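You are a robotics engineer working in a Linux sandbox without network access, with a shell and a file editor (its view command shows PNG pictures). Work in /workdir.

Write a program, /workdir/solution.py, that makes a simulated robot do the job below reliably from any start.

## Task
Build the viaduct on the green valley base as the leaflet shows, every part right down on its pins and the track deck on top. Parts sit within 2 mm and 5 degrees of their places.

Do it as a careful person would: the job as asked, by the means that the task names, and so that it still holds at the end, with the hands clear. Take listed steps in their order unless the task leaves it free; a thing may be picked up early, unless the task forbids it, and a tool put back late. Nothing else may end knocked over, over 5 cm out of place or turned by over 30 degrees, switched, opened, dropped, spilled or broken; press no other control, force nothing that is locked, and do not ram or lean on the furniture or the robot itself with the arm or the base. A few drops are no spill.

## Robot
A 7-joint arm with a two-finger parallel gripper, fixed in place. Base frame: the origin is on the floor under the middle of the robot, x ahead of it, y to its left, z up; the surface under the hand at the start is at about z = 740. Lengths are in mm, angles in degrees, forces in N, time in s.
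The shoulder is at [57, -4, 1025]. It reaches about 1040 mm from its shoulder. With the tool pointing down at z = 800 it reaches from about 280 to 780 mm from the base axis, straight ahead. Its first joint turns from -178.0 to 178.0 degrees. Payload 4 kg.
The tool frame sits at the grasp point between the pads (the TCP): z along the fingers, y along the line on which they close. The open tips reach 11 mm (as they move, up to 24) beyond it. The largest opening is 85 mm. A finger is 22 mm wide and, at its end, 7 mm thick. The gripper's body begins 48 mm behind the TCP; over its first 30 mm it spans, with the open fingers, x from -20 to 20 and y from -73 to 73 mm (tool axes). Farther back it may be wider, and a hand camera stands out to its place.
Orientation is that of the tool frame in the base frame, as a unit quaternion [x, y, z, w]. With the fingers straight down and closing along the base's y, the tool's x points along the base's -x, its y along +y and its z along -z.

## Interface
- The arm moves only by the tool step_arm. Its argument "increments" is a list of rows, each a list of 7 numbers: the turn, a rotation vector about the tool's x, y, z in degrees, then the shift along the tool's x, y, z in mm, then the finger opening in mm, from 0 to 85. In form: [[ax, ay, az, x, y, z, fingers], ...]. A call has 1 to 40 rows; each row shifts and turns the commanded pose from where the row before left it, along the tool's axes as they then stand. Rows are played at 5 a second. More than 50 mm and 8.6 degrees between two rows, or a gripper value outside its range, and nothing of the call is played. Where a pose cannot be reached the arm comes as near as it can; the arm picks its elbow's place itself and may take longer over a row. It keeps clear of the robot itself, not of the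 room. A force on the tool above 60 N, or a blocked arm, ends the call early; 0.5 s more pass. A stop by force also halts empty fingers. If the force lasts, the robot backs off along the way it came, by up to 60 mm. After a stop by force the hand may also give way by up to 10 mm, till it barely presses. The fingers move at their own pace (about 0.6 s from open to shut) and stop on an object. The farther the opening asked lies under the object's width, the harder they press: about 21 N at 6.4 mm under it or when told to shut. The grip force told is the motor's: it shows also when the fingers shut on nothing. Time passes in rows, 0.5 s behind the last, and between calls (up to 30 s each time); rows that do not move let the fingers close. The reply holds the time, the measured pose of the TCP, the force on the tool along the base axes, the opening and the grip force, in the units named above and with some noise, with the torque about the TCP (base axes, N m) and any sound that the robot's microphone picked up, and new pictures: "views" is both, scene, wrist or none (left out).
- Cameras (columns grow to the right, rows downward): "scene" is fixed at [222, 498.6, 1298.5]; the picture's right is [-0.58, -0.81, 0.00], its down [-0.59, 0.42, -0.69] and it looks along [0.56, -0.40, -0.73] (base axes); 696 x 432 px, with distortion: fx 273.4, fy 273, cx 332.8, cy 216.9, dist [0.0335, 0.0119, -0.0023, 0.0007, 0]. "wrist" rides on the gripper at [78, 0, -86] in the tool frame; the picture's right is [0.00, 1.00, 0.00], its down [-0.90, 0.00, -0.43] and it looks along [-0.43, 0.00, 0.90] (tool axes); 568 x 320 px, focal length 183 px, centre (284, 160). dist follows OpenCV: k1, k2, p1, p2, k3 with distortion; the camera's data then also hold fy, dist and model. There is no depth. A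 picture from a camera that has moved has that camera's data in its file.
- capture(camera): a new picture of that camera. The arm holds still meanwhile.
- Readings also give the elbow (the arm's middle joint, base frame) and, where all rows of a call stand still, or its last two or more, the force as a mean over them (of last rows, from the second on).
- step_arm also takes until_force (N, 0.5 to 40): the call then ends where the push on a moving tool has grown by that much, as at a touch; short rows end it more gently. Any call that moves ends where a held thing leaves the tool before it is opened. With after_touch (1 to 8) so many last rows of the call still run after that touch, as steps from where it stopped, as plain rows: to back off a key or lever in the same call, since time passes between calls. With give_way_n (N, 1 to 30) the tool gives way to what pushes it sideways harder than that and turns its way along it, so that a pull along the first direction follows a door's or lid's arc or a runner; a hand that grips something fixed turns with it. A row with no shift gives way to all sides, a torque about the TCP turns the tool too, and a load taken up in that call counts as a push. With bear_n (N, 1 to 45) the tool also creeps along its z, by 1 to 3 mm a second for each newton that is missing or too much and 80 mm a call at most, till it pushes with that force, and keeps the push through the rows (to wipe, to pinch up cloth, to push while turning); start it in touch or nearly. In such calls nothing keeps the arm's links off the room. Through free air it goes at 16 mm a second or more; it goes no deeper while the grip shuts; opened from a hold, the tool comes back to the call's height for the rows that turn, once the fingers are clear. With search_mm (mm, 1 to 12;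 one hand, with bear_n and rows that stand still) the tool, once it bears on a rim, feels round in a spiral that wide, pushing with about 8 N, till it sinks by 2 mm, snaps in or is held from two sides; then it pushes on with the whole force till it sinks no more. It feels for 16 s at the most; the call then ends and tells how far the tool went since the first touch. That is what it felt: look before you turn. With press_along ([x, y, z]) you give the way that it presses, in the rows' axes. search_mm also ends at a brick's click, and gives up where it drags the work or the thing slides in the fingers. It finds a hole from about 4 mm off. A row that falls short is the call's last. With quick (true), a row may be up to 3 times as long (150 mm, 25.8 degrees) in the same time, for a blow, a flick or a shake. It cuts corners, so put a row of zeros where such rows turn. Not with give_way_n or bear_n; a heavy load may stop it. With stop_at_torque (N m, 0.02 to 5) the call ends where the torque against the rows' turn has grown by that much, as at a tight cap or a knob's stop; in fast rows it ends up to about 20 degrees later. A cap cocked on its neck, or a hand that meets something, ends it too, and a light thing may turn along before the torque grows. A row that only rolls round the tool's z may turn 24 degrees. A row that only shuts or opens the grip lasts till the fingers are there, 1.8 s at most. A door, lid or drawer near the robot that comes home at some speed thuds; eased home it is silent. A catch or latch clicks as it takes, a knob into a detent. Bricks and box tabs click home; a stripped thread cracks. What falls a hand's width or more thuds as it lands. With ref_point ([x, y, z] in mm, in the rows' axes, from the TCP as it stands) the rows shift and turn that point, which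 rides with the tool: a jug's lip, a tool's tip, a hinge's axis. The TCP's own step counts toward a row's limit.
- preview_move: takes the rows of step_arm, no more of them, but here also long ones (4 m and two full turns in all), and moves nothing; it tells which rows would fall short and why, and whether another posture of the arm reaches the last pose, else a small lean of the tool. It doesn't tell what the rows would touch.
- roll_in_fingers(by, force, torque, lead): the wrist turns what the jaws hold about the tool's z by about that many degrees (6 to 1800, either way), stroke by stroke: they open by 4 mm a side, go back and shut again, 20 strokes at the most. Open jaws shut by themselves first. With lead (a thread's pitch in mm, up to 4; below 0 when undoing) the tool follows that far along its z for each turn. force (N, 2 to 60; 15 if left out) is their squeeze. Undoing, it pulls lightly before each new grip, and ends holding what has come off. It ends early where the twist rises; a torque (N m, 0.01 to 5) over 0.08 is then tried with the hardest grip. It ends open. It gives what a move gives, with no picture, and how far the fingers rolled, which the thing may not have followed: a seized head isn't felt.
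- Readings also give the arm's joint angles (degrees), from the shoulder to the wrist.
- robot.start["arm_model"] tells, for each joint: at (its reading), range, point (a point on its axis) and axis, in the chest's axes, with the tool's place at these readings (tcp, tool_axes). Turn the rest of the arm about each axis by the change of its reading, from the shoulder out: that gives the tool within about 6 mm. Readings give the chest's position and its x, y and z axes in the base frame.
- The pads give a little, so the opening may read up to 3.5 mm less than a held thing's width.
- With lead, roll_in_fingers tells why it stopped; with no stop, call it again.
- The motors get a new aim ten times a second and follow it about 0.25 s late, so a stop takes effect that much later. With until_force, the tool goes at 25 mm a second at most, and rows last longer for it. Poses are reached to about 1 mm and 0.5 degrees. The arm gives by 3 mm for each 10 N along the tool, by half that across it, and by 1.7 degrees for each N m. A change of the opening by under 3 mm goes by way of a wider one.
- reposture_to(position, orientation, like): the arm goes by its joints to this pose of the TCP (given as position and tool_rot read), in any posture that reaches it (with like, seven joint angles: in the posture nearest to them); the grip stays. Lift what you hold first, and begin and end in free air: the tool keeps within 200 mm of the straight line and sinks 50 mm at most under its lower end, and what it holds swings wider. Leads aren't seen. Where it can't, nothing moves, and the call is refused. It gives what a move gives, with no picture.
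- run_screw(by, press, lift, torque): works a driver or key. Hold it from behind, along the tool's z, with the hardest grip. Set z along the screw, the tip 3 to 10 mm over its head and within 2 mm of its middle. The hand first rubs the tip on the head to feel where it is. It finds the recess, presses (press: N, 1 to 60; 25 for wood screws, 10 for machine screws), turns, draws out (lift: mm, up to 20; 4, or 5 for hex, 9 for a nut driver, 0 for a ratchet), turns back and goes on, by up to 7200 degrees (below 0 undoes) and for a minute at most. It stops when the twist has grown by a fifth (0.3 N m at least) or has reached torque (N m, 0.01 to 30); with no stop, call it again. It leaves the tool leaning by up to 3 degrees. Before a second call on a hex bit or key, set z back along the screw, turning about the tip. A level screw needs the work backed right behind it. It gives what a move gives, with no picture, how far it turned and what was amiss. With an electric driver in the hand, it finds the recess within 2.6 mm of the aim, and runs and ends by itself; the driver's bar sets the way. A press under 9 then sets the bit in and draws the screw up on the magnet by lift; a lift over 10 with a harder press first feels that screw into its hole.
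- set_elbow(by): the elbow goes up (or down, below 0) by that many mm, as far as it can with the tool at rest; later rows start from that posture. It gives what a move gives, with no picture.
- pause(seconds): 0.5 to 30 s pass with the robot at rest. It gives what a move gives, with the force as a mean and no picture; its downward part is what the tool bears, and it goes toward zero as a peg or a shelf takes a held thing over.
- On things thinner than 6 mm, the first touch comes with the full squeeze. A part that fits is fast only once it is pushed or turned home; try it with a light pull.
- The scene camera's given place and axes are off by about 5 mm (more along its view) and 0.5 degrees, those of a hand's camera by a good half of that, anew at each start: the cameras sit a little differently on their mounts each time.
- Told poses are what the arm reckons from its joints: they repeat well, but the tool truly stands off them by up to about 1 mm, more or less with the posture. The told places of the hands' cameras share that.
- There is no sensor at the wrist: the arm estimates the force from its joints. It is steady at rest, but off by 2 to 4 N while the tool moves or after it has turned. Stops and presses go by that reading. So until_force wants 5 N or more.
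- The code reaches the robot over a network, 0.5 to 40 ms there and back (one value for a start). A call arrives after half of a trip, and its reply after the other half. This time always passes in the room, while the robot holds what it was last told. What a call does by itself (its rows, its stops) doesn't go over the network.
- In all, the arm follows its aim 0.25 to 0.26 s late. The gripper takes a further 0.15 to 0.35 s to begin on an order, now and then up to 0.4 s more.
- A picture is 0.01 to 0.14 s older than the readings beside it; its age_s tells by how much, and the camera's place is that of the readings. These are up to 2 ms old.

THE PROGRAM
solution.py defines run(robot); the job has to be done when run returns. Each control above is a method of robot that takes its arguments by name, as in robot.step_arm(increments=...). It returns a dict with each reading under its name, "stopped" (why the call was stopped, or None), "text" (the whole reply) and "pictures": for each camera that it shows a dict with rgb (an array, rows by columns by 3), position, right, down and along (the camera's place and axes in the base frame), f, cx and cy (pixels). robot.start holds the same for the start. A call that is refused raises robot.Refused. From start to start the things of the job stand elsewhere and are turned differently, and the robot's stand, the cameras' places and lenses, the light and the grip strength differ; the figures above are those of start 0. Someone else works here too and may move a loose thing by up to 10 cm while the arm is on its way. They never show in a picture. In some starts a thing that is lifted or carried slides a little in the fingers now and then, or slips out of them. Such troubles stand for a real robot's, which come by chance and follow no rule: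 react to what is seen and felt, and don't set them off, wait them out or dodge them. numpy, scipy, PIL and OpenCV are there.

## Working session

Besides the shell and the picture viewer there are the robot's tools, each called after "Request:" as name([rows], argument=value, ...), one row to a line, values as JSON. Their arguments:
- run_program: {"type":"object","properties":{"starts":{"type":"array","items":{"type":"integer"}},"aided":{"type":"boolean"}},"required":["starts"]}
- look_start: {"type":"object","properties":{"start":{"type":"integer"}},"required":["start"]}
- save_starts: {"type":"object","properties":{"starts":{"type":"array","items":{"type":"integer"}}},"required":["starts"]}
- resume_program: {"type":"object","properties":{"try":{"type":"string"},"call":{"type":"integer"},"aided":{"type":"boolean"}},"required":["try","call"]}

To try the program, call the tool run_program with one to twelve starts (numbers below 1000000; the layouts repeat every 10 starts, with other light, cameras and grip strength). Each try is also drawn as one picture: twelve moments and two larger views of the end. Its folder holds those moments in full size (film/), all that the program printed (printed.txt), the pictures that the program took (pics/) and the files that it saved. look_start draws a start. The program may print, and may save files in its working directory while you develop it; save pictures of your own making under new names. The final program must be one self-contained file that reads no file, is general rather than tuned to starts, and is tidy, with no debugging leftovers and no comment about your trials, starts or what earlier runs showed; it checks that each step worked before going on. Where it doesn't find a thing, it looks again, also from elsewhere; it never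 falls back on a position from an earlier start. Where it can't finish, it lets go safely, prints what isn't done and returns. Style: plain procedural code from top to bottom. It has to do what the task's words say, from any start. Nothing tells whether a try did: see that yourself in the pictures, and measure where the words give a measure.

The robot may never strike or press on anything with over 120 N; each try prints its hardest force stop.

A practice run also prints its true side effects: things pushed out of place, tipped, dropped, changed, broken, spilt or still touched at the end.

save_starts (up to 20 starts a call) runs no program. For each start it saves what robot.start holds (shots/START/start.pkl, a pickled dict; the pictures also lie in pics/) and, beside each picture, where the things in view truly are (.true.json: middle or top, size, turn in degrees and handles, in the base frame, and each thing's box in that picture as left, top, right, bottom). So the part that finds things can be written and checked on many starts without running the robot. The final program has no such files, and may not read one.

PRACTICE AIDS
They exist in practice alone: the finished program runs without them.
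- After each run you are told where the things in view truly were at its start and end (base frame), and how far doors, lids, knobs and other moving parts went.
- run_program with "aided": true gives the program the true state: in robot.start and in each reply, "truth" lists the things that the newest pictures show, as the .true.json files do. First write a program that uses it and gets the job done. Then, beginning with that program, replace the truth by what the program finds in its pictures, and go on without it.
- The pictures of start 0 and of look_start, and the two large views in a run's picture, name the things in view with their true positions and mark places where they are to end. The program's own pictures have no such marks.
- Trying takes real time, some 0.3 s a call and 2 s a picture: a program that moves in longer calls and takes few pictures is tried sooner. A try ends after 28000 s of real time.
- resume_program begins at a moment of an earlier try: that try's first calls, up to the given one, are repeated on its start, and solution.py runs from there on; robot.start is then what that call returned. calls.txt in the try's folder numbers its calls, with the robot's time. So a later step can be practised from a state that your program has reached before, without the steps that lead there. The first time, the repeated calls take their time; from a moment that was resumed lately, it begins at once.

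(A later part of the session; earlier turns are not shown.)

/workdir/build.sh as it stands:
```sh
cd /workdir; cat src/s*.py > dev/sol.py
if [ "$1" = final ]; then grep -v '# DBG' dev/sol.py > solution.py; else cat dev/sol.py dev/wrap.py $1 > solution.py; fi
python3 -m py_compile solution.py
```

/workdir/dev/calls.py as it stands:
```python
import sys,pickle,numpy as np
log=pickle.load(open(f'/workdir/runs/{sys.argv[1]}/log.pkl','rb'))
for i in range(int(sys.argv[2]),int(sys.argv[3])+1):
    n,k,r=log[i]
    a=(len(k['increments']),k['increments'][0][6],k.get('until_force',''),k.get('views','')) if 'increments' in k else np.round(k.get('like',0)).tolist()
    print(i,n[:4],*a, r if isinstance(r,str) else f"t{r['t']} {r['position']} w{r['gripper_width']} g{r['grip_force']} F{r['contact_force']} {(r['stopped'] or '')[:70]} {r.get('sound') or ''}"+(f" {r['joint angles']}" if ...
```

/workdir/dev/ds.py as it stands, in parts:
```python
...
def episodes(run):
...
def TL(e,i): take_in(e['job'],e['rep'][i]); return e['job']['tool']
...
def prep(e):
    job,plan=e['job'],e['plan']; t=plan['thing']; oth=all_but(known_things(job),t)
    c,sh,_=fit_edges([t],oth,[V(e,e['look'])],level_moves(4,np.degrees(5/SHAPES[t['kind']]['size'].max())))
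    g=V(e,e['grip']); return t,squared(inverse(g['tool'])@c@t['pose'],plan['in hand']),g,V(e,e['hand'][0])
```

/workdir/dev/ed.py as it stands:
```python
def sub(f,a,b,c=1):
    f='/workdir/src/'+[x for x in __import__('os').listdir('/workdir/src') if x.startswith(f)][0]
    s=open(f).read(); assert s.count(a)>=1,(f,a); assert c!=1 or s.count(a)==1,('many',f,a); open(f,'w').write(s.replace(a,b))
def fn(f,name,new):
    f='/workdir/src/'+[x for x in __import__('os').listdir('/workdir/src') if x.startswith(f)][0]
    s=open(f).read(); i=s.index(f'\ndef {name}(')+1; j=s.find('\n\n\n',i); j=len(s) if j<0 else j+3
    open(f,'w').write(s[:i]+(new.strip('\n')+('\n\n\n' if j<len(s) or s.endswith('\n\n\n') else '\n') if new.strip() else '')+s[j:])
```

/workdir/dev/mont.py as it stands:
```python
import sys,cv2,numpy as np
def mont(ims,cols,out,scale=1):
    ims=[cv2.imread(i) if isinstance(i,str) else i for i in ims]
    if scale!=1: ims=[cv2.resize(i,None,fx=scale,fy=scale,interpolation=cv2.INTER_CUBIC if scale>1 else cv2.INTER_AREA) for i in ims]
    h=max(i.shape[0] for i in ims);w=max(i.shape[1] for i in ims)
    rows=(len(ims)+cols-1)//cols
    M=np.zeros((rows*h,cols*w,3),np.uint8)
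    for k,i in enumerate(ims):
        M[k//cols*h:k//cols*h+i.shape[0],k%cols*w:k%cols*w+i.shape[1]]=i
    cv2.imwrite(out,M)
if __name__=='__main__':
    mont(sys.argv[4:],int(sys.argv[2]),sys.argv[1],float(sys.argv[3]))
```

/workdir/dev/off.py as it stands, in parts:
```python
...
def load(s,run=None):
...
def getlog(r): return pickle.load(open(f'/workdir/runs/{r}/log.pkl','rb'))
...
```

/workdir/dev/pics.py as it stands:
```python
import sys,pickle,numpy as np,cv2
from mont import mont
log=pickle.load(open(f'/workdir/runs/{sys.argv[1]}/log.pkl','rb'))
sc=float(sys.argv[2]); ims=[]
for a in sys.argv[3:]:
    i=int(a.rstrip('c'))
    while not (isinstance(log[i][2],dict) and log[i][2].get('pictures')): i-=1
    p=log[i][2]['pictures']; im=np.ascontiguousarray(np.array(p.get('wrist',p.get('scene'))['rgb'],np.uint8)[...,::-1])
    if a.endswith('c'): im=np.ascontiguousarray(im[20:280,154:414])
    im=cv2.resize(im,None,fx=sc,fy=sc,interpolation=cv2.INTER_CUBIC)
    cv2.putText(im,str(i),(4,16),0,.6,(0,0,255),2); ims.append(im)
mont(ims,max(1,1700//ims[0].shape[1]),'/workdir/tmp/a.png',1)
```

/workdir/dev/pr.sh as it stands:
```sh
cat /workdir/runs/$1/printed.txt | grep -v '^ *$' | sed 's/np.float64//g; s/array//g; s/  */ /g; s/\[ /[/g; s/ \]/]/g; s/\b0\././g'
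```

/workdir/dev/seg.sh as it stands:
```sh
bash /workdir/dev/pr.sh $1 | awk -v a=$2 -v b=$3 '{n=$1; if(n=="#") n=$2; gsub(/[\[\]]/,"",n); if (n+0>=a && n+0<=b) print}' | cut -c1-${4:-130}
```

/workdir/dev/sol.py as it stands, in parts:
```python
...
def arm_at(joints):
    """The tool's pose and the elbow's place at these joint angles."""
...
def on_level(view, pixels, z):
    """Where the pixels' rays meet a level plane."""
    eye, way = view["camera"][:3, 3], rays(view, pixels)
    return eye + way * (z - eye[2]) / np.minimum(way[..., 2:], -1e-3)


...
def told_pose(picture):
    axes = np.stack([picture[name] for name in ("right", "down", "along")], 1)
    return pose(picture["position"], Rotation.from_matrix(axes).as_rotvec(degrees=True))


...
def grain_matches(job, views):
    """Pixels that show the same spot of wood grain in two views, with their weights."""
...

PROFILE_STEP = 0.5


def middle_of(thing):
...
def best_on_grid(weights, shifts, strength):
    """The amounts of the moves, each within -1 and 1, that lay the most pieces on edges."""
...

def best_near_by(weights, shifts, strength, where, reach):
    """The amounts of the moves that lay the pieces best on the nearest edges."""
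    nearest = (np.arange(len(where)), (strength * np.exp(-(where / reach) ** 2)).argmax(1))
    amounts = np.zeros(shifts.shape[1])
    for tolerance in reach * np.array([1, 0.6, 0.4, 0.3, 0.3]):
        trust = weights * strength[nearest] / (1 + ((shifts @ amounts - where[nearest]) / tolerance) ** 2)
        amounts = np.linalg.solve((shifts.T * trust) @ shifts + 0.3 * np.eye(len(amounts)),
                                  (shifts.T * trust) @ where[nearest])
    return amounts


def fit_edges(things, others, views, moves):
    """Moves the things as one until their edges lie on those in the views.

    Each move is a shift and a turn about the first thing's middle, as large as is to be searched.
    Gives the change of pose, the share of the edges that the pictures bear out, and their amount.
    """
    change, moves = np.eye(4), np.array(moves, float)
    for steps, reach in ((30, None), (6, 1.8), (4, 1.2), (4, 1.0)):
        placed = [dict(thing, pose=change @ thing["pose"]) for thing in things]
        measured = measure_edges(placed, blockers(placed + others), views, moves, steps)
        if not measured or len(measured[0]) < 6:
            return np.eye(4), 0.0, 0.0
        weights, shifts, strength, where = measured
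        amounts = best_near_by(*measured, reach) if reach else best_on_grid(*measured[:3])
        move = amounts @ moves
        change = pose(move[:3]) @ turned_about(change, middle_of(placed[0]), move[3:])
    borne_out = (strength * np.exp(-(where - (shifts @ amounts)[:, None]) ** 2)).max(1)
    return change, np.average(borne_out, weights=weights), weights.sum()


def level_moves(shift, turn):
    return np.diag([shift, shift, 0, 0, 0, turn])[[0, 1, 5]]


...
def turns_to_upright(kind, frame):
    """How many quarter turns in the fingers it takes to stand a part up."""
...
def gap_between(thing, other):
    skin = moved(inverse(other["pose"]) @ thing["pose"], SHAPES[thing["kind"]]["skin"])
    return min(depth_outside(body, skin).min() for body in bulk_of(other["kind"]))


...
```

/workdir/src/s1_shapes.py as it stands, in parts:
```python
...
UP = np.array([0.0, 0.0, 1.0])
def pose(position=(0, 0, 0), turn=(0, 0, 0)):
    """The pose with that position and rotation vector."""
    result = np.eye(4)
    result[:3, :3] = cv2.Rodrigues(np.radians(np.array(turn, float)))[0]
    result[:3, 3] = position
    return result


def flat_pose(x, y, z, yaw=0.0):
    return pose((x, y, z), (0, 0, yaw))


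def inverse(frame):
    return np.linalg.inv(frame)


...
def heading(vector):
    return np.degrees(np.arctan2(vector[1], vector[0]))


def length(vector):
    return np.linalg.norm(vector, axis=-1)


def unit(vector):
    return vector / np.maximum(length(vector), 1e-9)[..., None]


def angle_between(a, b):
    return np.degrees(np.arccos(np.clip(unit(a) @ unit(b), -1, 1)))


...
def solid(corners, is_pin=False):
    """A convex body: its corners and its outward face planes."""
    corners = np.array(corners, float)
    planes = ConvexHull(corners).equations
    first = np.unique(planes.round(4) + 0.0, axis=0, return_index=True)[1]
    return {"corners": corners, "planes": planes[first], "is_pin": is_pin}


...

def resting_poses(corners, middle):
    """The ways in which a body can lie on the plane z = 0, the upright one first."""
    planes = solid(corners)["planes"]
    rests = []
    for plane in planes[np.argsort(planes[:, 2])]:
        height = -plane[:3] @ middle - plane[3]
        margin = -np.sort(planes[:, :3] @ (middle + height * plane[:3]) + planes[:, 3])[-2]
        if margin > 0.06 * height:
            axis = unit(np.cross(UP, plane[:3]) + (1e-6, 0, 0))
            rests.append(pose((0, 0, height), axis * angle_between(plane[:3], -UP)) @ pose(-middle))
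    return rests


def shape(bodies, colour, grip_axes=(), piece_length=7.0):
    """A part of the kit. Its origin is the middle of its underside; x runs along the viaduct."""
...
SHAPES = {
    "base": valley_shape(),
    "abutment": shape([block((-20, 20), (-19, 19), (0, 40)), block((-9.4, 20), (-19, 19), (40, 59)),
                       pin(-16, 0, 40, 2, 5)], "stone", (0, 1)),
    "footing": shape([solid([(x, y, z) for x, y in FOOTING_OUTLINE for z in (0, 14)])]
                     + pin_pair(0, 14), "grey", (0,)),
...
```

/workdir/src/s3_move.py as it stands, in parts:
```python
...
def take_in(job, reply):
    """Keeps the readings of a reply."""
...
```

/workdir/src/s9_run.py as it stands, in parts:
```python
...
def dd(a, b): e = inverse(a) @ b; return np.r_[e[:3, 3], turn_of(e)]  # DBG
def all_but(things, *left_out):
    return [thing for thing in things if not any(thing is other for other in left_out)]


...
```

```bash
cd /workdir/dev && cat > t20.py <<'EOF'
from ds import *
REAL={(20,273),(23,58),(23,358),(27,226),(27,261),(27,387),(28,330),(28,250)}
out=[]
for s in map(int,sys.argv[2:]):
  for e in episodes(f'012_start{s}'):
    if e.get('trust',0)<.45 or (s,e['grip']) in REAL: continue
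    t,ih,g,h=prep(e); job=e['job']; goal=e['plan']['goal']; T=TL(e,e['low'][-1]); B=job['base']['pose']; k=t['kind']
    for b in job['built']: b['pose']=b['seat']
    turn=np.degrees(1/SHAPES[k]['size'].max()); W=[job['base']]+job['built']; held=dict(t,pose=h['tool']@ih)
    def hand(v,mv): p=dict(t,pose=v['tool']@ih); return inverse(v['tool'])@fit_edges([p],[],[v],mv)[0]@p['pose']
    def work(v,mv,W=W,O=[]): return fit_edges(W,[held]+O,[v],mv)[0]@goal
    xy=np.diag([1.5,1.5,0,0,0,0])[:2]
    H={'look':ih,'lev':hand(h,level_moves(1.5,turn)),'grip':hand(g,level_moves(1.5,turn)),'xy':hand(h,xy)}
    S={'survey':goal,'lev':work(h,level_moves(1,.15)),'xy':work(h,xy/1.5),'z':work(h,np.diag([1,1,1,0,0,.15])[[0,1,2,5]])}
    sup=[b for b in job['built'] if gap_between(b,dict(t,pose=goal))<1]
    S['sup']=work(h,xy,sup,all_but(W,*sup)) if sup else S['xy']
    # edges near the seat only
    old=sol.seen_edges
    for r in (45,80):
        def near(v,th,pl):
            m,en=old(v,th,pl); ok=length(m-goal[:3,3])<r+SHAPES[k]['size'][0]/2; return m[ok],en[ok]
        sol.seen_edges=near; S[f'near{r}']=work(h,xy)
    sol.seen_edges=old
    R=flat_pose(0,0,0,heading(T[:3,1])-90)[:3,:3]
    out.append(dict(s=s,i=e['grip'],k=k,H={n:np.r_[((T@x)[:3,3]-goal[:3,3])@R,dd(goal,T@x)[5]] for n,x in H.items()},S={n:np.r_[(x[:3,3]-goal[:3,3])@R,dd(goal,x)[5]] for n,x in S.items()}))
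pickle.dump(out,open(f'../tmp/E{sys.argv[1]}.pkl','wb'))
EOF
cat > t21.py <<'EOF'
from off import *
E=pickle.load(open('../tmp/Ea.pkl','rb'))+pickle.load(open('../tmp/Eb.pkl','rb'));print(len(E))
K=np.array([e['k'].split()[-1] for e in E])
for h in E[0]['H']:
  for s in E[0]['S']:
    r=np.array([e['H'][h]-e['S'][s] for e in E]); n=length(r[:,:2])
    print(f'{h:5}{s:8}',np.sqrt((r**2).mean(0)),'p95 %.2f max %.2f'%(np.percentile(n,95),n.max()),' '.join(f'{k[:3]} {np.sqrt((n[K==k]**2).mean()):.2f}' for k in dict.fromkeys(K)))
EOF
export OMP_NUM_THREADS=1; (python3 t20.py a 20 21 22 23 24 25 & python3 t20.py b 26 27 28 29; wait); python3 t21.py
```

```text
130
look survey   [0.54 0.58 0.34 0.37] p95 1.37 max 1.97 abu 0.81 foo 0.67 pie 0.65 cap 0.85 gir 0.91 dec 0.95
look lev      [0.49 0.48 0.34 0.37] p95 1.26 max 1.87 abu 0.73 foo 0.62 pie 0.70 cap 0.62 gir 0.69 dec 0.92
look xy       [0.49 0.49 0.34 0.37] p95 1.28 max 1.88 abu 0.75 foo 0.56 pie 0.73 cap 0.66 gir 0.72 dec 0.95
look z        [0.51 0.44 0.77 0.37] p95 1.17 max 2.03 abu 0.58 foo 0.61 pie 0.70 cap 0.61 gir 0.69 dec 1.04
look sup      [0.51 0.53 0.34 0.37] p95 1.32 max 1.81 abu 0.75 foo 0.56 pie 0.63 cap 0.89 gir 0.79 dec 0.95
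look near45   [0.61 0.74 0.34 0.37] p95 1.62 max 4.78 abu 0.71 foo 1.41 pie 0.64 cap 0.88 gir 0.74 dec 1.04
look near80   [0.47 0.45 0.34 0.37] p95 1.15 max 2.20 abu 0.64 foo 0.52 pie 0.62 cap 0.66 gir 0.71 dec 1.04
lev  survey   [0.6  0.58 0.34 0.25] p95 1.53 max 2.27 abu 0.98 foo 0.80 pie 0.74 cap 0.81 gir 0.83 dec 0.97
lev  lev      [0.46 0.48 0.34 0.26] p95 1.23 max 1.88 abu 0.90 foo 0.59 pie 0.61 cap 0.64 gir 0.55 dec 0.94
lev  xy       [0.46 0.48 0.34 0.25] p95 1.26 max 1.85 abu 0.93 foo 0.51 pie 0.61 cap 0.65 gir 0.56 dec 0.95
lev  z        [0.49 0.37 0.77 0.25] p95 1.12 max 2.02 abu 0.65 foo 0.47 pie 0.61 cap 0.64 gir 0.54 dec 1.08
lev  sup      [0.48 0.52 0.34 0.25] p95 1.33 max 1.84 abu 0.93 foo 0.51 pie 0.56 cap 0.79 gir 0.68 dec 0.97
lev  near45   [0.61 0.74 0.34 0.25] p95 1.89 max 4.57 abu 0.84 foo 1.45 pie 0.63 cap 0.83 gir 0.64 dec 1.04
lev  near80   [0.48 0.43 0.34 0.25] p95 1.09 max 2.18 abu 0.70 foo 0.50 pie 0.62 cap 0.66 gir 0.60 dec 1.04
grip survey   [0.58 0.58 0.34 0.4 ] p95 1.45 max 1.83 abu 0.90 foo 0.79 pie 0.78 cap 0.82 gir 0.80 dec 0.97
grip lev      [0.43 0.5  0.34 0.41] p95 1.20 max 1.90 abu 0.79 foo 0.58 pie 0.68 cap 0.62 gir 0.52 dec 0.95
grip xy       [0.43 0.49 0.34 0.4 ] p95 1.22 max 1.85 abu 0.84 foo 0.50 pie 0.68 cap 0.64 gir 0.54 dec 0.96
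grip z        [0.46 0.39 0.77 0.41] p95 1.10 max 2.01 abu 0.53 foo 0.46 pie 0.67 cap 0.63 gir 0.52 dec 1.09
grip sup      [0.44 0.53 0.34 0.4 ] p95 1.20 max 1.85 abu 0.84 foo 0.50 pie 0.61 cap 0.79 gir 0.66 dec 0.97
grip near45   [0.58 0.75 0.34 0.4 ] p95 1.93 max 4.42 abu 0.74 foo 1.45 pie 0.68 cap 0.82 gir 0.61 dec 1.06
grip near80   [0.44 0.44 0.34 0.4 ] p95 1.09 max 2.16 abu 0.56 foo 0.49 pie 0.68 cap 0.66 gir 0.57 dec 1.06
xy   survey   [0.6  0.57 0.34 0.37] p95 1.50 max 2.24 abu 0.95 foo 0.80 pie 0.73 cap 0.82 gir 0.82 dec 0.98
xy   lev      [0.46 0.5  0.34 0.37] p95 1.32 max 1.94 abu 0.91 foo 0.60 pie 0.60 cap 0.63 gir 0.57 dec 0.94
xy   xy       [0.45 0.5  0.34 0.37] p95 1.23 max 1.90 abu 0.94 foo 0.52 pie 0.60 cap 0.65 gir 0.59 dec 0.95
xy   z        [0.48 0.38 0.77 0.37] p95 1.13 max 2.02 abu 0.62 foo 0.47 pie 0.61 cap 0.64 gir 0.56 dec 1.08
xy   sup      [0.47 0.54 0.34 0.37] p95 1.32 max 1.90 abu 0.94 foo 0.52 pie 0.55 cap 0.79 gir 0.71 dec 0.98
xy   near45   [0.6  0.74 0.34 0.37] p95 1.88 max 4.45 abu 0.80 foo 1.44 pie 0.62 cap 0.83 gir 0.67 dec 1.05
xy   near80   [0.47 0.43 0.34 0.37] p95 1.13 max 2.18 abu 0.65 foo 0.51 pie 0.60 cap 0.66 gir 0.63 dec 1.05
```

```bash
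cd /workdir/dev && cat > t22.py <<'EOF'
from off import *
E=pickle.load(open('../tmp/Ea.pkl','rb'))+pickle.load(open('../tmp/Eb.pkl','rb'))
np.set_printoptions(precision=1)
for e in E:
    r=[length((e['H']['lev']-e['S'][s])[:2]) for s in ('lev','z','near80')]
    if max(r)>1.15 or e['k']=='deck' or (e['s'],e['i']) in ((27,116),(25,137)): print(e['s'],e['i'],e['k'],'H',e['H']['look'][:2],e['H']['lev'][:3],'S',e['S']['lev'][:2],e['S']['z'][:3],e['S']['near80'][:2],e['S']['sup'][:2])
for s in range(20,30):
    X=[e for e in E if e['s']==s];print(s,'hand-look',np.median([e['H']['lev']-e['H']['look'] for e in X],0)[:2],'res',np.median([e['H']['lev']-e['S']['lev'] for e in X],0)[:3],'Sz',np.median([e['S']['z'] for e in X],0)[:3],'look res',np.median([e['H']['look'] for e in X],0)[:2])
EOF
python3 t22.py | sed 's/  */ /g'
```

```text
22 88 abutment H [ 0.5 -0.3] [ 2.3 0.1 -0.1] S [0.5 0.4] [ 0.7 0.3 -0.6] [0.6 0.3] [0.5 0.2]
23 463 deck H [-0.1 0.6] [-0.4 0.9 0.6] S [-0. 0.5] [ 0.4 0.2 -1.4] [0. 0.4] [0. 0.]
24 350 deck H [ 0.7 -0.7] [ 0.7 -0.4 -0.1] S [-1.2 -0.4] [-1.3 -0.4 0.3] [-1.5 -0.2] [0. 0.]
25 119 abutment H [ 0.5 -0.3] [ 1. -0. -0.1] S [ 0.5 -1.6] [0.4 0.1 1.7] [0.7 0.9] [ 0.7 -1.6]
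25 137 footing H [0.9 0.1] [0.9 0.5 0.2] S [0.7 0.6] [0.6 0.4 1.1] [0.5 0.7] [0.7 0.6]
25 434 girder H [-1. 0.4] [-0.4 0.9 0. ] S [-1.4 1.5] [-1.3 1.5 1.3] [-1.5 1.6] [-1.6 1.7]
25 453 deck H [ 0.8 -1. ] [ 0.7 -0.7 -0.2] S [-0.5 -0.8] [-0.7 -0.8 1. ] [-0.5 -0.7] [0. 0.]
26 425 deck H [-0.4 -0.3] [-0.5 0. -0.1] S [-0.2 0.1] [-0.2 0.1 0. ] [-0.2 0.2] [0. 0.]
27 57 abutment H [0.8 0.1] [0.4 0.5 0.8] S [ 0.1 -1.3] [0.1 0.2 1.6] [0.2 1. ] [ 0.3 -1.3]
27 116 footing H [ 2. -0.] [ 1.7 0.4 -0. ] S [ 0.9 -0.5] [0.6 0.1 1.5] [ 0.7 -0.5] [ 1.1 -0.5]
27 166 footing H [0.5 0.1] [0.5 0.4 0.6] S [ 0.6 -1.1] [ 0.4 -0.1 1.1] [ 0.4 -0.2] [ 0.6 -0.4]
27 186 short pier H [-0.3 -0.2] [0.2 0.3 0.2] S [-0.9 0. ] [-1.2 0.3 1. ] [-0.9 -0. ] [-0.9 -0.1]
27 408 deck H [ 0.1 -1.1] [ 0.1 -0.8 0.5] S [-0.1 -0.8] [-0. -0.8 -0.5] [-0.1 -0.9] [0. 0.]
28 383 deck H [-0.7 0.5] [-0.7 0.7 0.1] S [-0.3 0.5] [-0.2 0.4 -0.8] [-0.3 0.4] [0. 0.]
29 39 abutment H [ 0.9 -0.1] [0.7 0.5 0.1] S [2.1 0.1] [ 1.7 0.1 -0.4] [1.7 0.2] [2.1 0.2]
29 223 cap H [0.6 1.1] [0.6 1.5 0. ] S [0.3 0.4] [ 0.3 0.4 -0.4] [0.2 0.3] [-0.5 0.3]
29 372 deck H [-0.9 0.6] [-1. 1. 0.] S [-0.5 0.6] [-0.4 0.6 -1. ] [-0.5 0.7] [0. 0.]
20 hand-look [0.1 0. ] res [-0. 0.1 0. ] Sz [0.3 0.6 0. ] look res [-0.1 0.5]
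21 hand-look [-0.2 0.3] res [-0.1 0.4 0.1] Sz [-0.3 0.3 0.8] look res [0. 0.1]
22 hand-look [0.8 0.6] res [0.1 0.2 0.1] Sz [0.7 0.3 0.3] look res [ 0.2 -0.2]
23 hand-look [-0.2 0.3] res [-0.4 0.1 0.1] Sz [ 0. 0.2 -0.1] look res [-0.1 0.1]
24 hand-look [0.2 0.2] res [-0.1 -0.1 -0.2] Sz [-0.1 -0. 0.2] look res [-0.4 -0.4]
25 hand-look [0.3 0.3] res [ 0.3 0.3 -0.2] Sz [-0.1 0.2 1.3] look res [ 0.1 -0.1]
26 hand-look [0.4 0.3] res [ 0.1 0.2 -0.2] Sz [0. 0. 0.2] look res [-0.2 -0.1]
27 hand-look [0. 0.3] res [0.1 0.2 0.5] Sz [-0. -0.1 1. ] look res [ 0.3 -0.2]
28 hand-look [0.2 0.3] res [-0.2 -0. -0.1] Sz [ 0.3 0.1 -0.2] look res [-0.1 -0.1]
29 hand-look [0. 0.4] res [-0.1 -0.1 -0.1] Sz [ 0.3 -0.1 -0.4] look res [ 0.1 -0.6]
```

```bash
cd /workdir/dev && python3 - <<'EOF'
from ed import *
fn('s5','best_near_by','''
def best_near_by(weights, shifts, strength, where, reach, so_far):
    """The further amounts of the moves that lay the pieces best on the nearest edges."""
    nearest = (np.arange(len(where)), (strength * np.exp(-(where / reach) ** 2)).argmax(1))
    amounts = np.zeros(shifts.shape[1])
    for tolerance in reach * np.array([1, 0.6, 0.4, 0.3, 0.3]):
        misses = (shifts @ amounts - where[nearest]) / tolerance
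        pull = shifts.T * weights * strength[nearest] / (1 + misses ** 2)
        amounts = np.linalg.solve(pull @ shifts + RESTRAINT * np.eye(len(amounts)),
                                  pull @ where[nearest] - RESTRAINT * so_far)
    return amounts
''')
sub('s5','PROFILE_STEP = 0.5\n','PROFILE_STEP = 0.5\nRESTRAINT = 0.6\n')
sub('s5','''    change, moves = np.eye(4), np.array(moves, float)
''','''    change, moves, so_far = np.eye(4), np.array(moves, float), 0.0
''')
sub('s5','''        amounts = best_near_by(*measured, reach) if reach else best_on_grid(*measured[:3])
        move = amounts @ moves
''','''        amounts = best_near_by(*measured, reach, so_far) if reach else best_on_grid(*measured[:3])
        so_far, move = so_far + amounts, amounts @ moves
''')
EOF
bash ../build.sh; export OMP_NUM_THREADS=1; (python3 t20.py a 20 21 22 23 24 25 & python3 t20.py b 26 27 28 29; wait); cat > t21.py <<'EOF'
from off import *
E=pickle.load(open('../tmp/Ea.pkl','rb'))+pickle.load(open('../tmp/Eb.pkl','rb'));print(len(E))
K=np.array([e['k'].split()[-1] for e in E])
for h in (0,.5,1):
  for s,a in (('z',1),('z',.7),('z',.5),('near80',.7)):
    r=np.array([h*e['H']['lev']+(1-h)*e['H']['look']-a*e['S'][s] for e in E]); n=length(r[:,:2])
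    print(h,s,a,np.sqrt((r**2).mean(0)),'p95 %.2f max %.2f'%(np.percentile(n,95),n.max()),' '.join(f'{k[:3]} {np.sqrt((n[K==k]**2).mean()):.2f}' for k in dict.fromkeys(K)))
print([(e['H']['look'][3].round(2),e['H']['lev'][3].round(2),e['S']['z'][3].round(2)) for e in E if e['k']=='deck'])
EOF
python3 t21.py | sed 's/np.float64//g'
```

```text
130
0 z 1 [0.46 0.44 0.65 0.37] p95 1.14 max 1.41 abu 0.52 foo 0.61 pie 0.70 cap 0.63 gir 0.70 dec 0.72
0 z 0.7 [0.44 0.44 0.52 0.37] p95 1.03 max 1.55 abu 0.56 foo 0.56 pie 0.62 cap 0.65 gir 0.69 dec 0.74
0 z 0.5 [0.45 0.46 0.44 0.37] p95 1.13 max 1.66 abu 0.62 foo 0.56 pie 0.60 cap 0.69 gir 0.72 dec 0.78
0 near80 0.7 [0.42 0.45 0.34 0.37] p95 1.09 max 1.50 abu 0.58 foo 0.50 pie 0.57 cap 0.68 gir 0.69 dec 0.74
0.5 z 1 [0.39 0.38 0.65 0.31] p95 0.93 max 1.25 abu 0.47 foo 0.47 pie 0.59 cap 0.55 gir 0.57 dec 0.71
0.5 z 0.7 [0.39 0.39 0.52 0.31] p95 0.97 max 1.41 abu 0.54 foo 0.47 pie 0.53 cap 0.57 gir 0.57 dec 0.73
0.5 z 0.5 [0.41 0.41 0.44 0.31] p95 1.06 max 1.53 abu 0.61 foo 0.51 pie 0.52 cap 0.61 gir 0.61 dec 0.77
0.5 near80 0.7 [0.37 0.4  0.34 0.32] p95 1.01 max 1.44 abu 0.52 foo 0.46 pie 0.51 cap 0.60 gir 0.58 dec 0.72
1 z 1 [0.43 0.38 0.65 0.28] p95 1.06 max 1.59 abu 0.62 foo 0.46 pie 0.60 cap 0.63 gir 0.54 dec 0.73
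1 z 0.7 [0.44 0.39 0.52 0.27] p95 1.06 max 1.78 abu 0.68 foo 0.51 pie 0.57 cap 0.64 gir 0.54 dec 0.75
1 z 0.5 [0.47 0.43 0.44 0.28] p95 1.13 max 1.90 abu 0.75 foo 0.57 pie 0.58 cap 0.67 gir 0.59 dec 0.79
1 near80 0.7 [0.43 0.42 0.34 0.28] p95 1.08 max 1.81 abu 0.64 foo 0.55 pie 0.58 cap 0.66 gir 0.57 dec 0.74
[((0.13), (0.08), (-0.0)), ((0.05), (0.06), (-0.05)), ((-0.16), (-0.16), (-0.03)), ((0.13), (0.19), (-0.03)), ((0.11), (0.03), (0.06)), ((0.11), (0.12), (-0.01)), ((-0.03), (-0.08), (-0.06))]
```

```bash
cd /workdir/dev && python3 calls.py 012_start20 402 411 j | cut -c1-190; python3 calls.py 012_start20 435 436 j| cut -c1-190; bash seg.sh 012_start20 452 515 | grep -v work; python3 pics.py 012_start20 1.05 400c 457c 460c 485c 488c 512c 515c 364c 381c 384c 389c 392c
```

```text
402 step 2 0.0   t813.2 [767.6, -101.5, 796.5] w38.1 g29.7 F[0.4, 1.5, 0.1]   [-10.7, 74.9, -1.8, 20.6, -3.2, 85.3, 100.2]
403 step 3 0.0   t814.3 [767.0, -101.8, 853.7] w38.1 g29.9 F[0.5, 0.8, -1.1]   [-10.7, 72.1, -1.9, 16.4, -3.1, 91.6, 99.8]
404 step 2 0.0   t815.6 [766.1, -101.4, 900.4] w38.1 g29.8 F[-0.5, 0.4, 0.9]   [-10.8, 68.5, -2.1, 16.3, -3.1, 93.7, 99.6]
405 repo -7.0 29.0 0.0 96.0 -0.0 55.0 97.0 t820.6 [519.4, -58.1, 899.0] w38.1 g29.8 F[0.5, 1.8, -0.4]   [-8.0, 29.6, -1.0, 95.8, 0.7, 54.7, 96.5]
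406 repo 5.0 30.0 19.0 96.0 -11.0 55.0 -145.0 t833.4 [520.0, -57.9, 899.6] w38.1 g29.9 F[2.5, -0.1, -1.5]   [5.9, 30.1, 19.9, 96.3, -12.0, 55.7, -143.7]
407 repo 10.0 57.0 -12.0 63.0 -6.0 108.0 160.0 it found no way there; nothing moved
408 step 1 0.0   t834.2 [519.6, -58.3, 925.3] w38.1 g30.2 F[2.3, 1.1, -2.2]   [6.4, 28.2, 20.6, 94.2, -11.2, 59.7, -144.4]
409 repo 6.0 29.0 19.0 94.0 -11.0 59.0 -145.0 t834.9 [519.6, -58.3, 924.8] w38.1 g29.7 F[2.1, 0.7, -1.9]   [6.4, 28.2, 20.6, 94.2, -11.2, 59.7, -144.4]
410 repo 6.0 29.0 19.0 94.0 -11.0 59.0 -145.0 t835.6 [519.6, -58.3, 924.8] w38.1 g29.6 F[2.1, 0.7, -1.7]   [6.4, 28.2, 20.6, 94.2, -11.2, 59.7, -144.4]
411 repo 10.0 55.0 -12.0 62.0 -7.0 110.0 159.0 it found no way there; nothing moved
435 repo 10.0 53.0 -12.0 61.0 -7.0 114.0 159.0 it found no way there; nothing moved
436 repo 29.0 27.0 0.0 112.0 6.0 44.0 -123.0 t848.4 [408.9, 165.6, 857.1] w38.1 g29.5 F[1.1, 1.3, -0.6]   [30.6, 26.8, 2.8, 111.6, 4.3, 44.2, -121.0]
[452] searched 5 [] [('cap', ([409.65, 160.75, 752.53]), ([.71, . , -.71]), (.48))]
[452] STEP ('cap', 90) False ('cap', ([410., 161.]), (1.1))
[455] look [-.12 -.16 .18] .51
[459] grip 38.1 38.0 [-.54 .4 .3]
[466] parked 2.7
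[480] searched 5 [] [('cap', ([408.37, 163.44, 752.53]), ([.71, . , -.71]), (.66))]
[480] STEP ('cap', 90) False ('cap', ([408., 163.]), (1.4))
[483] look [.18 .45 -.15] .72
[487] grip 38.1 38.0 [.69 .16 .01]
[494] parked 3.76
[508] searched 5 [] [('cap', ([411.04, 162.97, 751.8]), ([1., ., .]), (.78))]
[508] STEP ('cap', 90) False ('cap', ([411., 163.]), (.4))
[511] look [. -.02 -.] .84
[515] grip 16.8 12.0 [.58 .23 .25]
[515] BAD GRIP [.58 .23 .25 .08 .11 -.04] [-.7, .7, .2]
```

View /workdir/tmp/a.png

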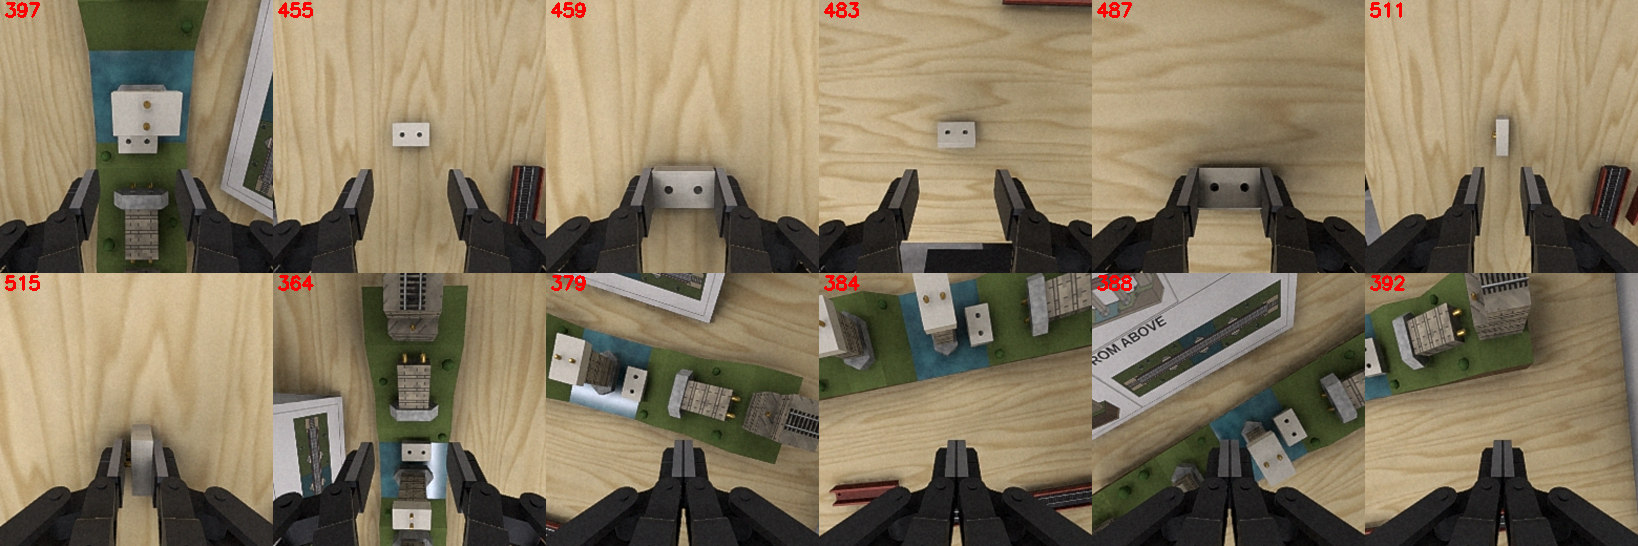

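```bash
cd /workdir/dev && python3 - <<'EOF'
from ed import *
fn('s1','resting_poses','''
def resting_poses(corners, middle):
    """The ways in which a body can lie on the plane z = 0, the upright one first."""
    planes = solid(corners)["planes"]
    rests = []
    for plane in planes[np.argsort(planes[:, 2])]:
        height = -plane[:3] @ middle - plane[3]
        slants = length(np.cross(planes[:, :3], plane[:3]))
        depths = -planes @ [*middle + height * plane[:3], 1]
        if (depths[slants > 1e-3] / slants[slants > 1e-3]).min() > 0.1 * height:
            axis = unit(np.cross(UP, plane[:3]) + (1e-6, 0, 0))
            rests.append(pose((0, 0, height), axis * angle_between(plane[:3], -UP)) @ pose(-middle))
    return rests
''')
fn('s3','swing','''
def swing(job, tool, joints, halvings=2):
    """Goes to a pose by the joints, in halves if that is refused. Tells whether nothing stopped it."""
    try:
        reply = job["robot"].reposture_to(
            position=tool[:3, 3].tolist(), like=joints.tolist(),
            orientation=Rotation.from_matrix(tool[:3, :3]).as_quat().tolist())
        return not take_in(job, reply)["stopped"]
    except job["robot"].Refused:
        if not halvings:
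            raise
    half_way = (joints + job["reply"]["joint angles"]) / 2
    return (swing(job, arm_at(half_way)[0], half_way, halvings - 1)
            and swing(job, tool, joints, halvings - 1))
''')
EOF
bash ../build.sh; export OMP_NUM_THREADS=1; python3 -c "
from off import *
for k,s in SHAPES.items():
    if k!='base': print(k,[(r[2,:3].round(2)+0).tolist()+[turns_to_upright(k,r)] for r in s['rests']])
"; bash pr.sh 012_start22 | grep -E 'stock|surveyed|searched|GONE' | head -5; bash pr.sh 012_start25 | grep -E 'stock|surveyed|searched|GONE|BAD' | cut -c1-130; grep -h stock ../runs/012*/printed.txt | sed 's/  */ /g'
```

```text
abutment [[0.0, 0.0, 1.0, 0], [1.0, 0.0, 0.0, 1], [0.0, 1.0, 0.0, 1], [0.0, -1.0, 0.0, 1], [-1.0, 0.0, 0.0, 1], [0.0, 0.0, -1.0, 2]]
footing [[0.0, 0.0, 1.0, 0], [1.0, 0.0, 0.0, 1], [-1.0, 0.0, 0.0, 1], [0.56, 0.0, -0.83, 2], [-0.56, 0.0, -0.83, 2]]
short pier [[0.0, 0.0, 1.0, 0], [1.0, 0.0, 0.0, 1], [0.0, -1.0, 0.0, 1], [0.0, 1.0, 0.0, 1], [-1.0, 0.0, 0.0, 1]]
medium pier [[0.0, 0.0, 1.0, 0], [1.0, 0.0, 0.0, 1], [0.0, -1.0, 0.0, 1], [0.0, 1.0, 0.0, 1], [-1.0, 0.0, 0.0, 1]]
tall pier [[0.0, 0.0, 1.0, 0], [1.0, 0.0, 0.0, 1], [0.0, -1.0, 0.0, 1], [0.0, 1.0, 0.0, 1], [-1.0, 0.0, 0.0, 1]]
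cap [[0.0, 0.0, 1.0, 0], [1.0, 0.0, 0.0, 1], [0.0, -1.0, 0.0, 1], [0.0, 1.0, 0.0, 1], [-1.0, 0.0, 0.0, 1], [0.71, 0.0, -0.71, 2], [-0.71, 0.0, -0.71, 2], [0.0, -0.27, -0.96, 2], [0.0, 0.27, -0.96, 2]]
girder [[0.0, 0.0, 1.0, 0], [1.0, 0.0, 0.0, 1], [0.0, 1.0, 0.0, 2], [0.0, -1.0, 0.0, 2], [-1.0, 0.0, 0.0, 1], [0.0, 0.0, -1.0, 2]]
deck [[0.0, 0.0, 1.0, 0], [0.0, 1.0, 0.0, 2], [0.0, -1.0, 0.0, 2], [0.0, 0.0, -1.0, 2]]
[32] stock ['abutment', 'girder'] 740.2 [71.66 1.93 -84.98] [720.23 -6.87 740.2 . . -89.94] .62
[80] surveyed 14 [] [('abutment', ([569.13, -216.33, 769.7]), ([., ., 1.]), (.67))]
[306] searched 5 [] [('cap', ([653.86, 5.32, 746.2]), ([., ., 1.]), (.51))]
[351] searched 5 [] [('cap', ([719.77, 26.81, 764.93]), ([.71, . , -.71]), (.5))]
[372] searched 5 ['cap'] [('cap', ([719.77, 26.81, 764.93]), ([.71, . , -.71]), (.5))]
[32] stock [] 736.24 [79.2 .87 -87.74] [771.51 43.24 736.24 . . -89.93] .67
[39] BAD GRIP [-.65 .06 -.84 .2 -.25 .47] [.8, -.7, .5]
[53] searched 5 [] [('abutment', ([392.83, -108.49, 765.74]), ([., ., 1.]), (.78))]
[77] BAD GRIP [.88 1. -2.5 -.15 -.33 -.05] [.4, -.8, 3.1]
[91] searched 5 [] [('abutment', ([392.88, -108.66, 765.74]), ([., ., 1.]), (.71))]
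[97] BAD GRIP [.47 .95 -2.06 .31 .44 .15] [-1.1, 1.1, 5.9]
[111] searched 5 [] [('abutment', ([392.95, -108.77, 765.74]), ([., ., 1.]), (.71))]
[213] searched 5 [] [('footing', ([451.6 , 183.64, 743.24]), ([., ., 1.]), (.8))]
[260] BAD GRIP [.09 -.14 -.95 -.2 -.1 .25] [-.6, 1.3, .0]
[276] searched 5 [] [('tall pier', ([732.74, -205.38, 767.24]), ([., ., 1.]), (.71))]
[32] stock [] 739.8 [ 74.61 0.33 -84.47] [770.51 -55.94 739.8 0. 0. -89.86] 0.64
[32] stock [] 739.8 [ 74.41 -0.29 -87.77] [720.56 41.67 739.8 -0. -0. -90.07] 0.66
[32] stock ['abutment', 'girder'] 740.2 [ 71.66 1.93 -84.98] [720.23 -6.87 740.2 0. 0. -89.94] 0.62
[32] stock [] 739.8 [ 73.84 0.62 -86.08] [ 574.94 -514.37 739.8 -0. -0. -134.96] 0.58
[32] stock [] 740.2 [ 74.32 -0.26 -82.38] [718.86 43.04 740.2 0. 0. -89.9 ] 0.65
[32] stock [] 736.24 [ 79.2 0.87 -87.74] [771.51 43.24 736.24 0. 0. -89.93] 0.67
[32] stock [] 739.8 [ 76.3 1.82 -85.56] [719.77 -57.59 739.8 0. 0. -89.98] 0.7
[32] stock [] 739.8 [ 77.61 0.95 -89.83] [771.55 -7.27 739.8 -0. -0. -90.03] 0.52
[32] stock [] 739.94 [ 74.7 1.79 -91.54] [769.96 42.5 739.94 0. 0. -89.98] 0.68
[32] stock [] 740.2 [ 73.42 1.5 -83.25] [ 719.65 -107.75 740.2 -0. -0. -90.05] 0.6
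```

```bash
cd /workdir/dev && python3 calls.py 012_start25 74 78 | cut -c1-170; python3 calls.py 012_start25 96 97 | cut -c1-170; bash seg.sh 012_start25 71 77; cat > t23.py <<'EOF'
from off import *
for s in map(int,sys.argv[1:]):
    job,views,v0=load(s,'012'); told=inverse(v0[1]['tool'])@v0[1]['camera'] ; log=getlog(f'012_start{s}'); take_in(job,log[0][2]); told=inverse(job['tool'])@told_pose(log[0][2]['pictures']['wrist'])
    M=grain_matches(job,views)
    def mis(x,free):
        v=np.zeros(11); v[free]=x
        A=[dict(w,camera=w['tool']@told@pose(v[:3],v[3:6]),focal=w['focal']*(1+v[7]/100),centre=w['centre']+v[9:11]) for w in views]
        def u(p): d=(p-views[0]['centre'])/views[0]['focal']; return p+d*views[0]['focal']*v[8]/100*(d**2).sum(1,keepdims=True)
        g=[np.einsum('ni,nij->nj',on_level(A[i],u(a),740+v[6])-on_level(A[j],u(b),740+v[6]),w) for i,j,a,b,w in M]
        return np.concatenate([x.ravel() for x in g]+[v[:6]/(9,9,9,1,1,1)])
    print(s,views[0]['focal'],views[0]['centre'],told[:3,3],[k for k in log[0][2]['pictures']['wrist'] if k in('dist','model')])
    for free in ([0,1,2,3,4,5],[0,1,2,3,4,5,6],[0,1,2,3,4,5,7],[0,1,2,3,4,5,6,7,8,9,10]):
        r=least_squares(mis,np.zeros(len(free)),args=(free,),loss='cauchy',f_scale=1);r=least_squares(mis,r.x,args=(free,),loss='cauchy',f_scale=.25)
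        print('   ',r.x,len(r.fun),np.median(abs(r.fun)).round(3))
EOF
export OMP_NUM_THREADS=1; (python3 t23.py 22 25 > ../tmp/o1 & python3 t23.py 27 24 > ../tmp/o2; wait); cat ../tmp/o1 ../tmp/o2 | sed 's/  */ /g'
```

```text
74 repo -26.0 27.0 -0.0 114.0 -11.0 46.0 133.0 t192.7 [399.3, -119.3, 854.3] w41.9 g0.1 F[0.9, -1.1, 2.2]  
75 step 1 41.400000000000034  wrist t193.4 [399.4, -119.3, 854.3] w41.9 g0.1 F[0.6, -1.4, 2.2]  
76 step 8 41.400000000000034 8.0  t195.7 [398.8, -110.3, 833.9] w41.9 g0.1 F[0.7, -1.0, -1.4]  
77 step 10 41.400000000000034 8.0  t198.6 [399.5, -109.9, 806.7] w41.9 g0.5 F[0.4, -0.8, 3.1] stopped in row 10: the force on the tool changed by as much as was ask 
78 step 2 41.400000000000034   t199.5 [399.5, -109.9, 806.7] w41.9 g0.7 F[0.1, -0.7, 2.8]  
96 step 8 41.400000000000034 8.0  t262.5 [397.9, -109.8, 834.3] w41.9 g0.0 F[0.1, 0.1, 0.6]  
97 step 11 41.400000000000034 8.0  t265.2 [399.5, -109.9, 806.2] w42.2 g1.0 F[-1.1, 1.1, 5.9]  
[72] work [.25 -.42 .47 .06] .81 210.64
[72] seated? [-.22 .23 . . . -.2] .0 .82
[72] STEP ('abutment', 190) True ('abutment', ([393., -108.]), (1.0))
[75] look [.09 .25 .32] .67
[77] BAD GRIP [.88 1. -2.5 -.15 -.33 -.05] [.4, -.8, 3.1]
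22 [182.9 182.9] [284. 160.] [ 76.13 0.2 -86.55] []
 [ 1.8 0.26 2.54 -0.12 0.41 0.23] 838 0.048
 [1.08 2.56 1.27 0.1 0.43 0.18 2.42] 838 0.045
 [ 2.06 0.58 -2.14 -0.13 0.36 0.21 1.93] 838 0.045
 [ 0.51 1.71 3.19 0.33 0.35 0.19 1.71 -0.37 -0.04 -0.96 -1.29] 838 0.04
25 [182.9 182.9] [284. 160.] [ 76.9 -0.2 -86.7] []
 [ 0.96 -1.68 -3.46 -0.6 0.34 0.04] 672 0.216
 [ 0.98 -2.56 -3.16 -0.71 0.33 0.03 -1.13] 672 0.23
 [ 1.16 -1.5 -5.55 -0.56 0.3 0.05 0.83] 672 0.175
 [ 0.59 -4.71 -2.89 -0.4 0.31 0.02 -3.41 0.49 0.19 -0.39 -1.9 ] 672 0.178
27 [182.9 182.9] [284. 160.] [ 76.63 0.37 -86.75] []
 [ 0.5 -1.37 -3.33 -0.63 -0.08 -0.18] 450 0.176
 [ 0.45 0.12 -4.17 -0.44 -0.06 -0.24 1.78] 450 0.154
 [ 0.69 -1.51 -7.28 -0.64 -0.11 -0.22 1.49] 450 0.131
 [-0. -2.3 -4.58 -0.39 -0.13 -0.21 -0.34 0.71 0.13 -0.56 -1.28] 450 0.125
24 [182.9 182.9] [284. 160.] [ 76.77 0.07 -86.45] []
 [-0.2 0.62 5.32 0.07 -0.3 0.07] 696 0.105
 [-0.15 1.05 5. 0.11 -0.32 0.08 0.66] 696 0.099
 [-0.19 0.61 5.01 0.07 -0.3 0.07 0.13] 696 0.104
 [-0.98 1.07 5.55 0.15 -0.33 0.08 0.69 -0.23 -0.04 -0.67 -0.12] 696 0.089
```

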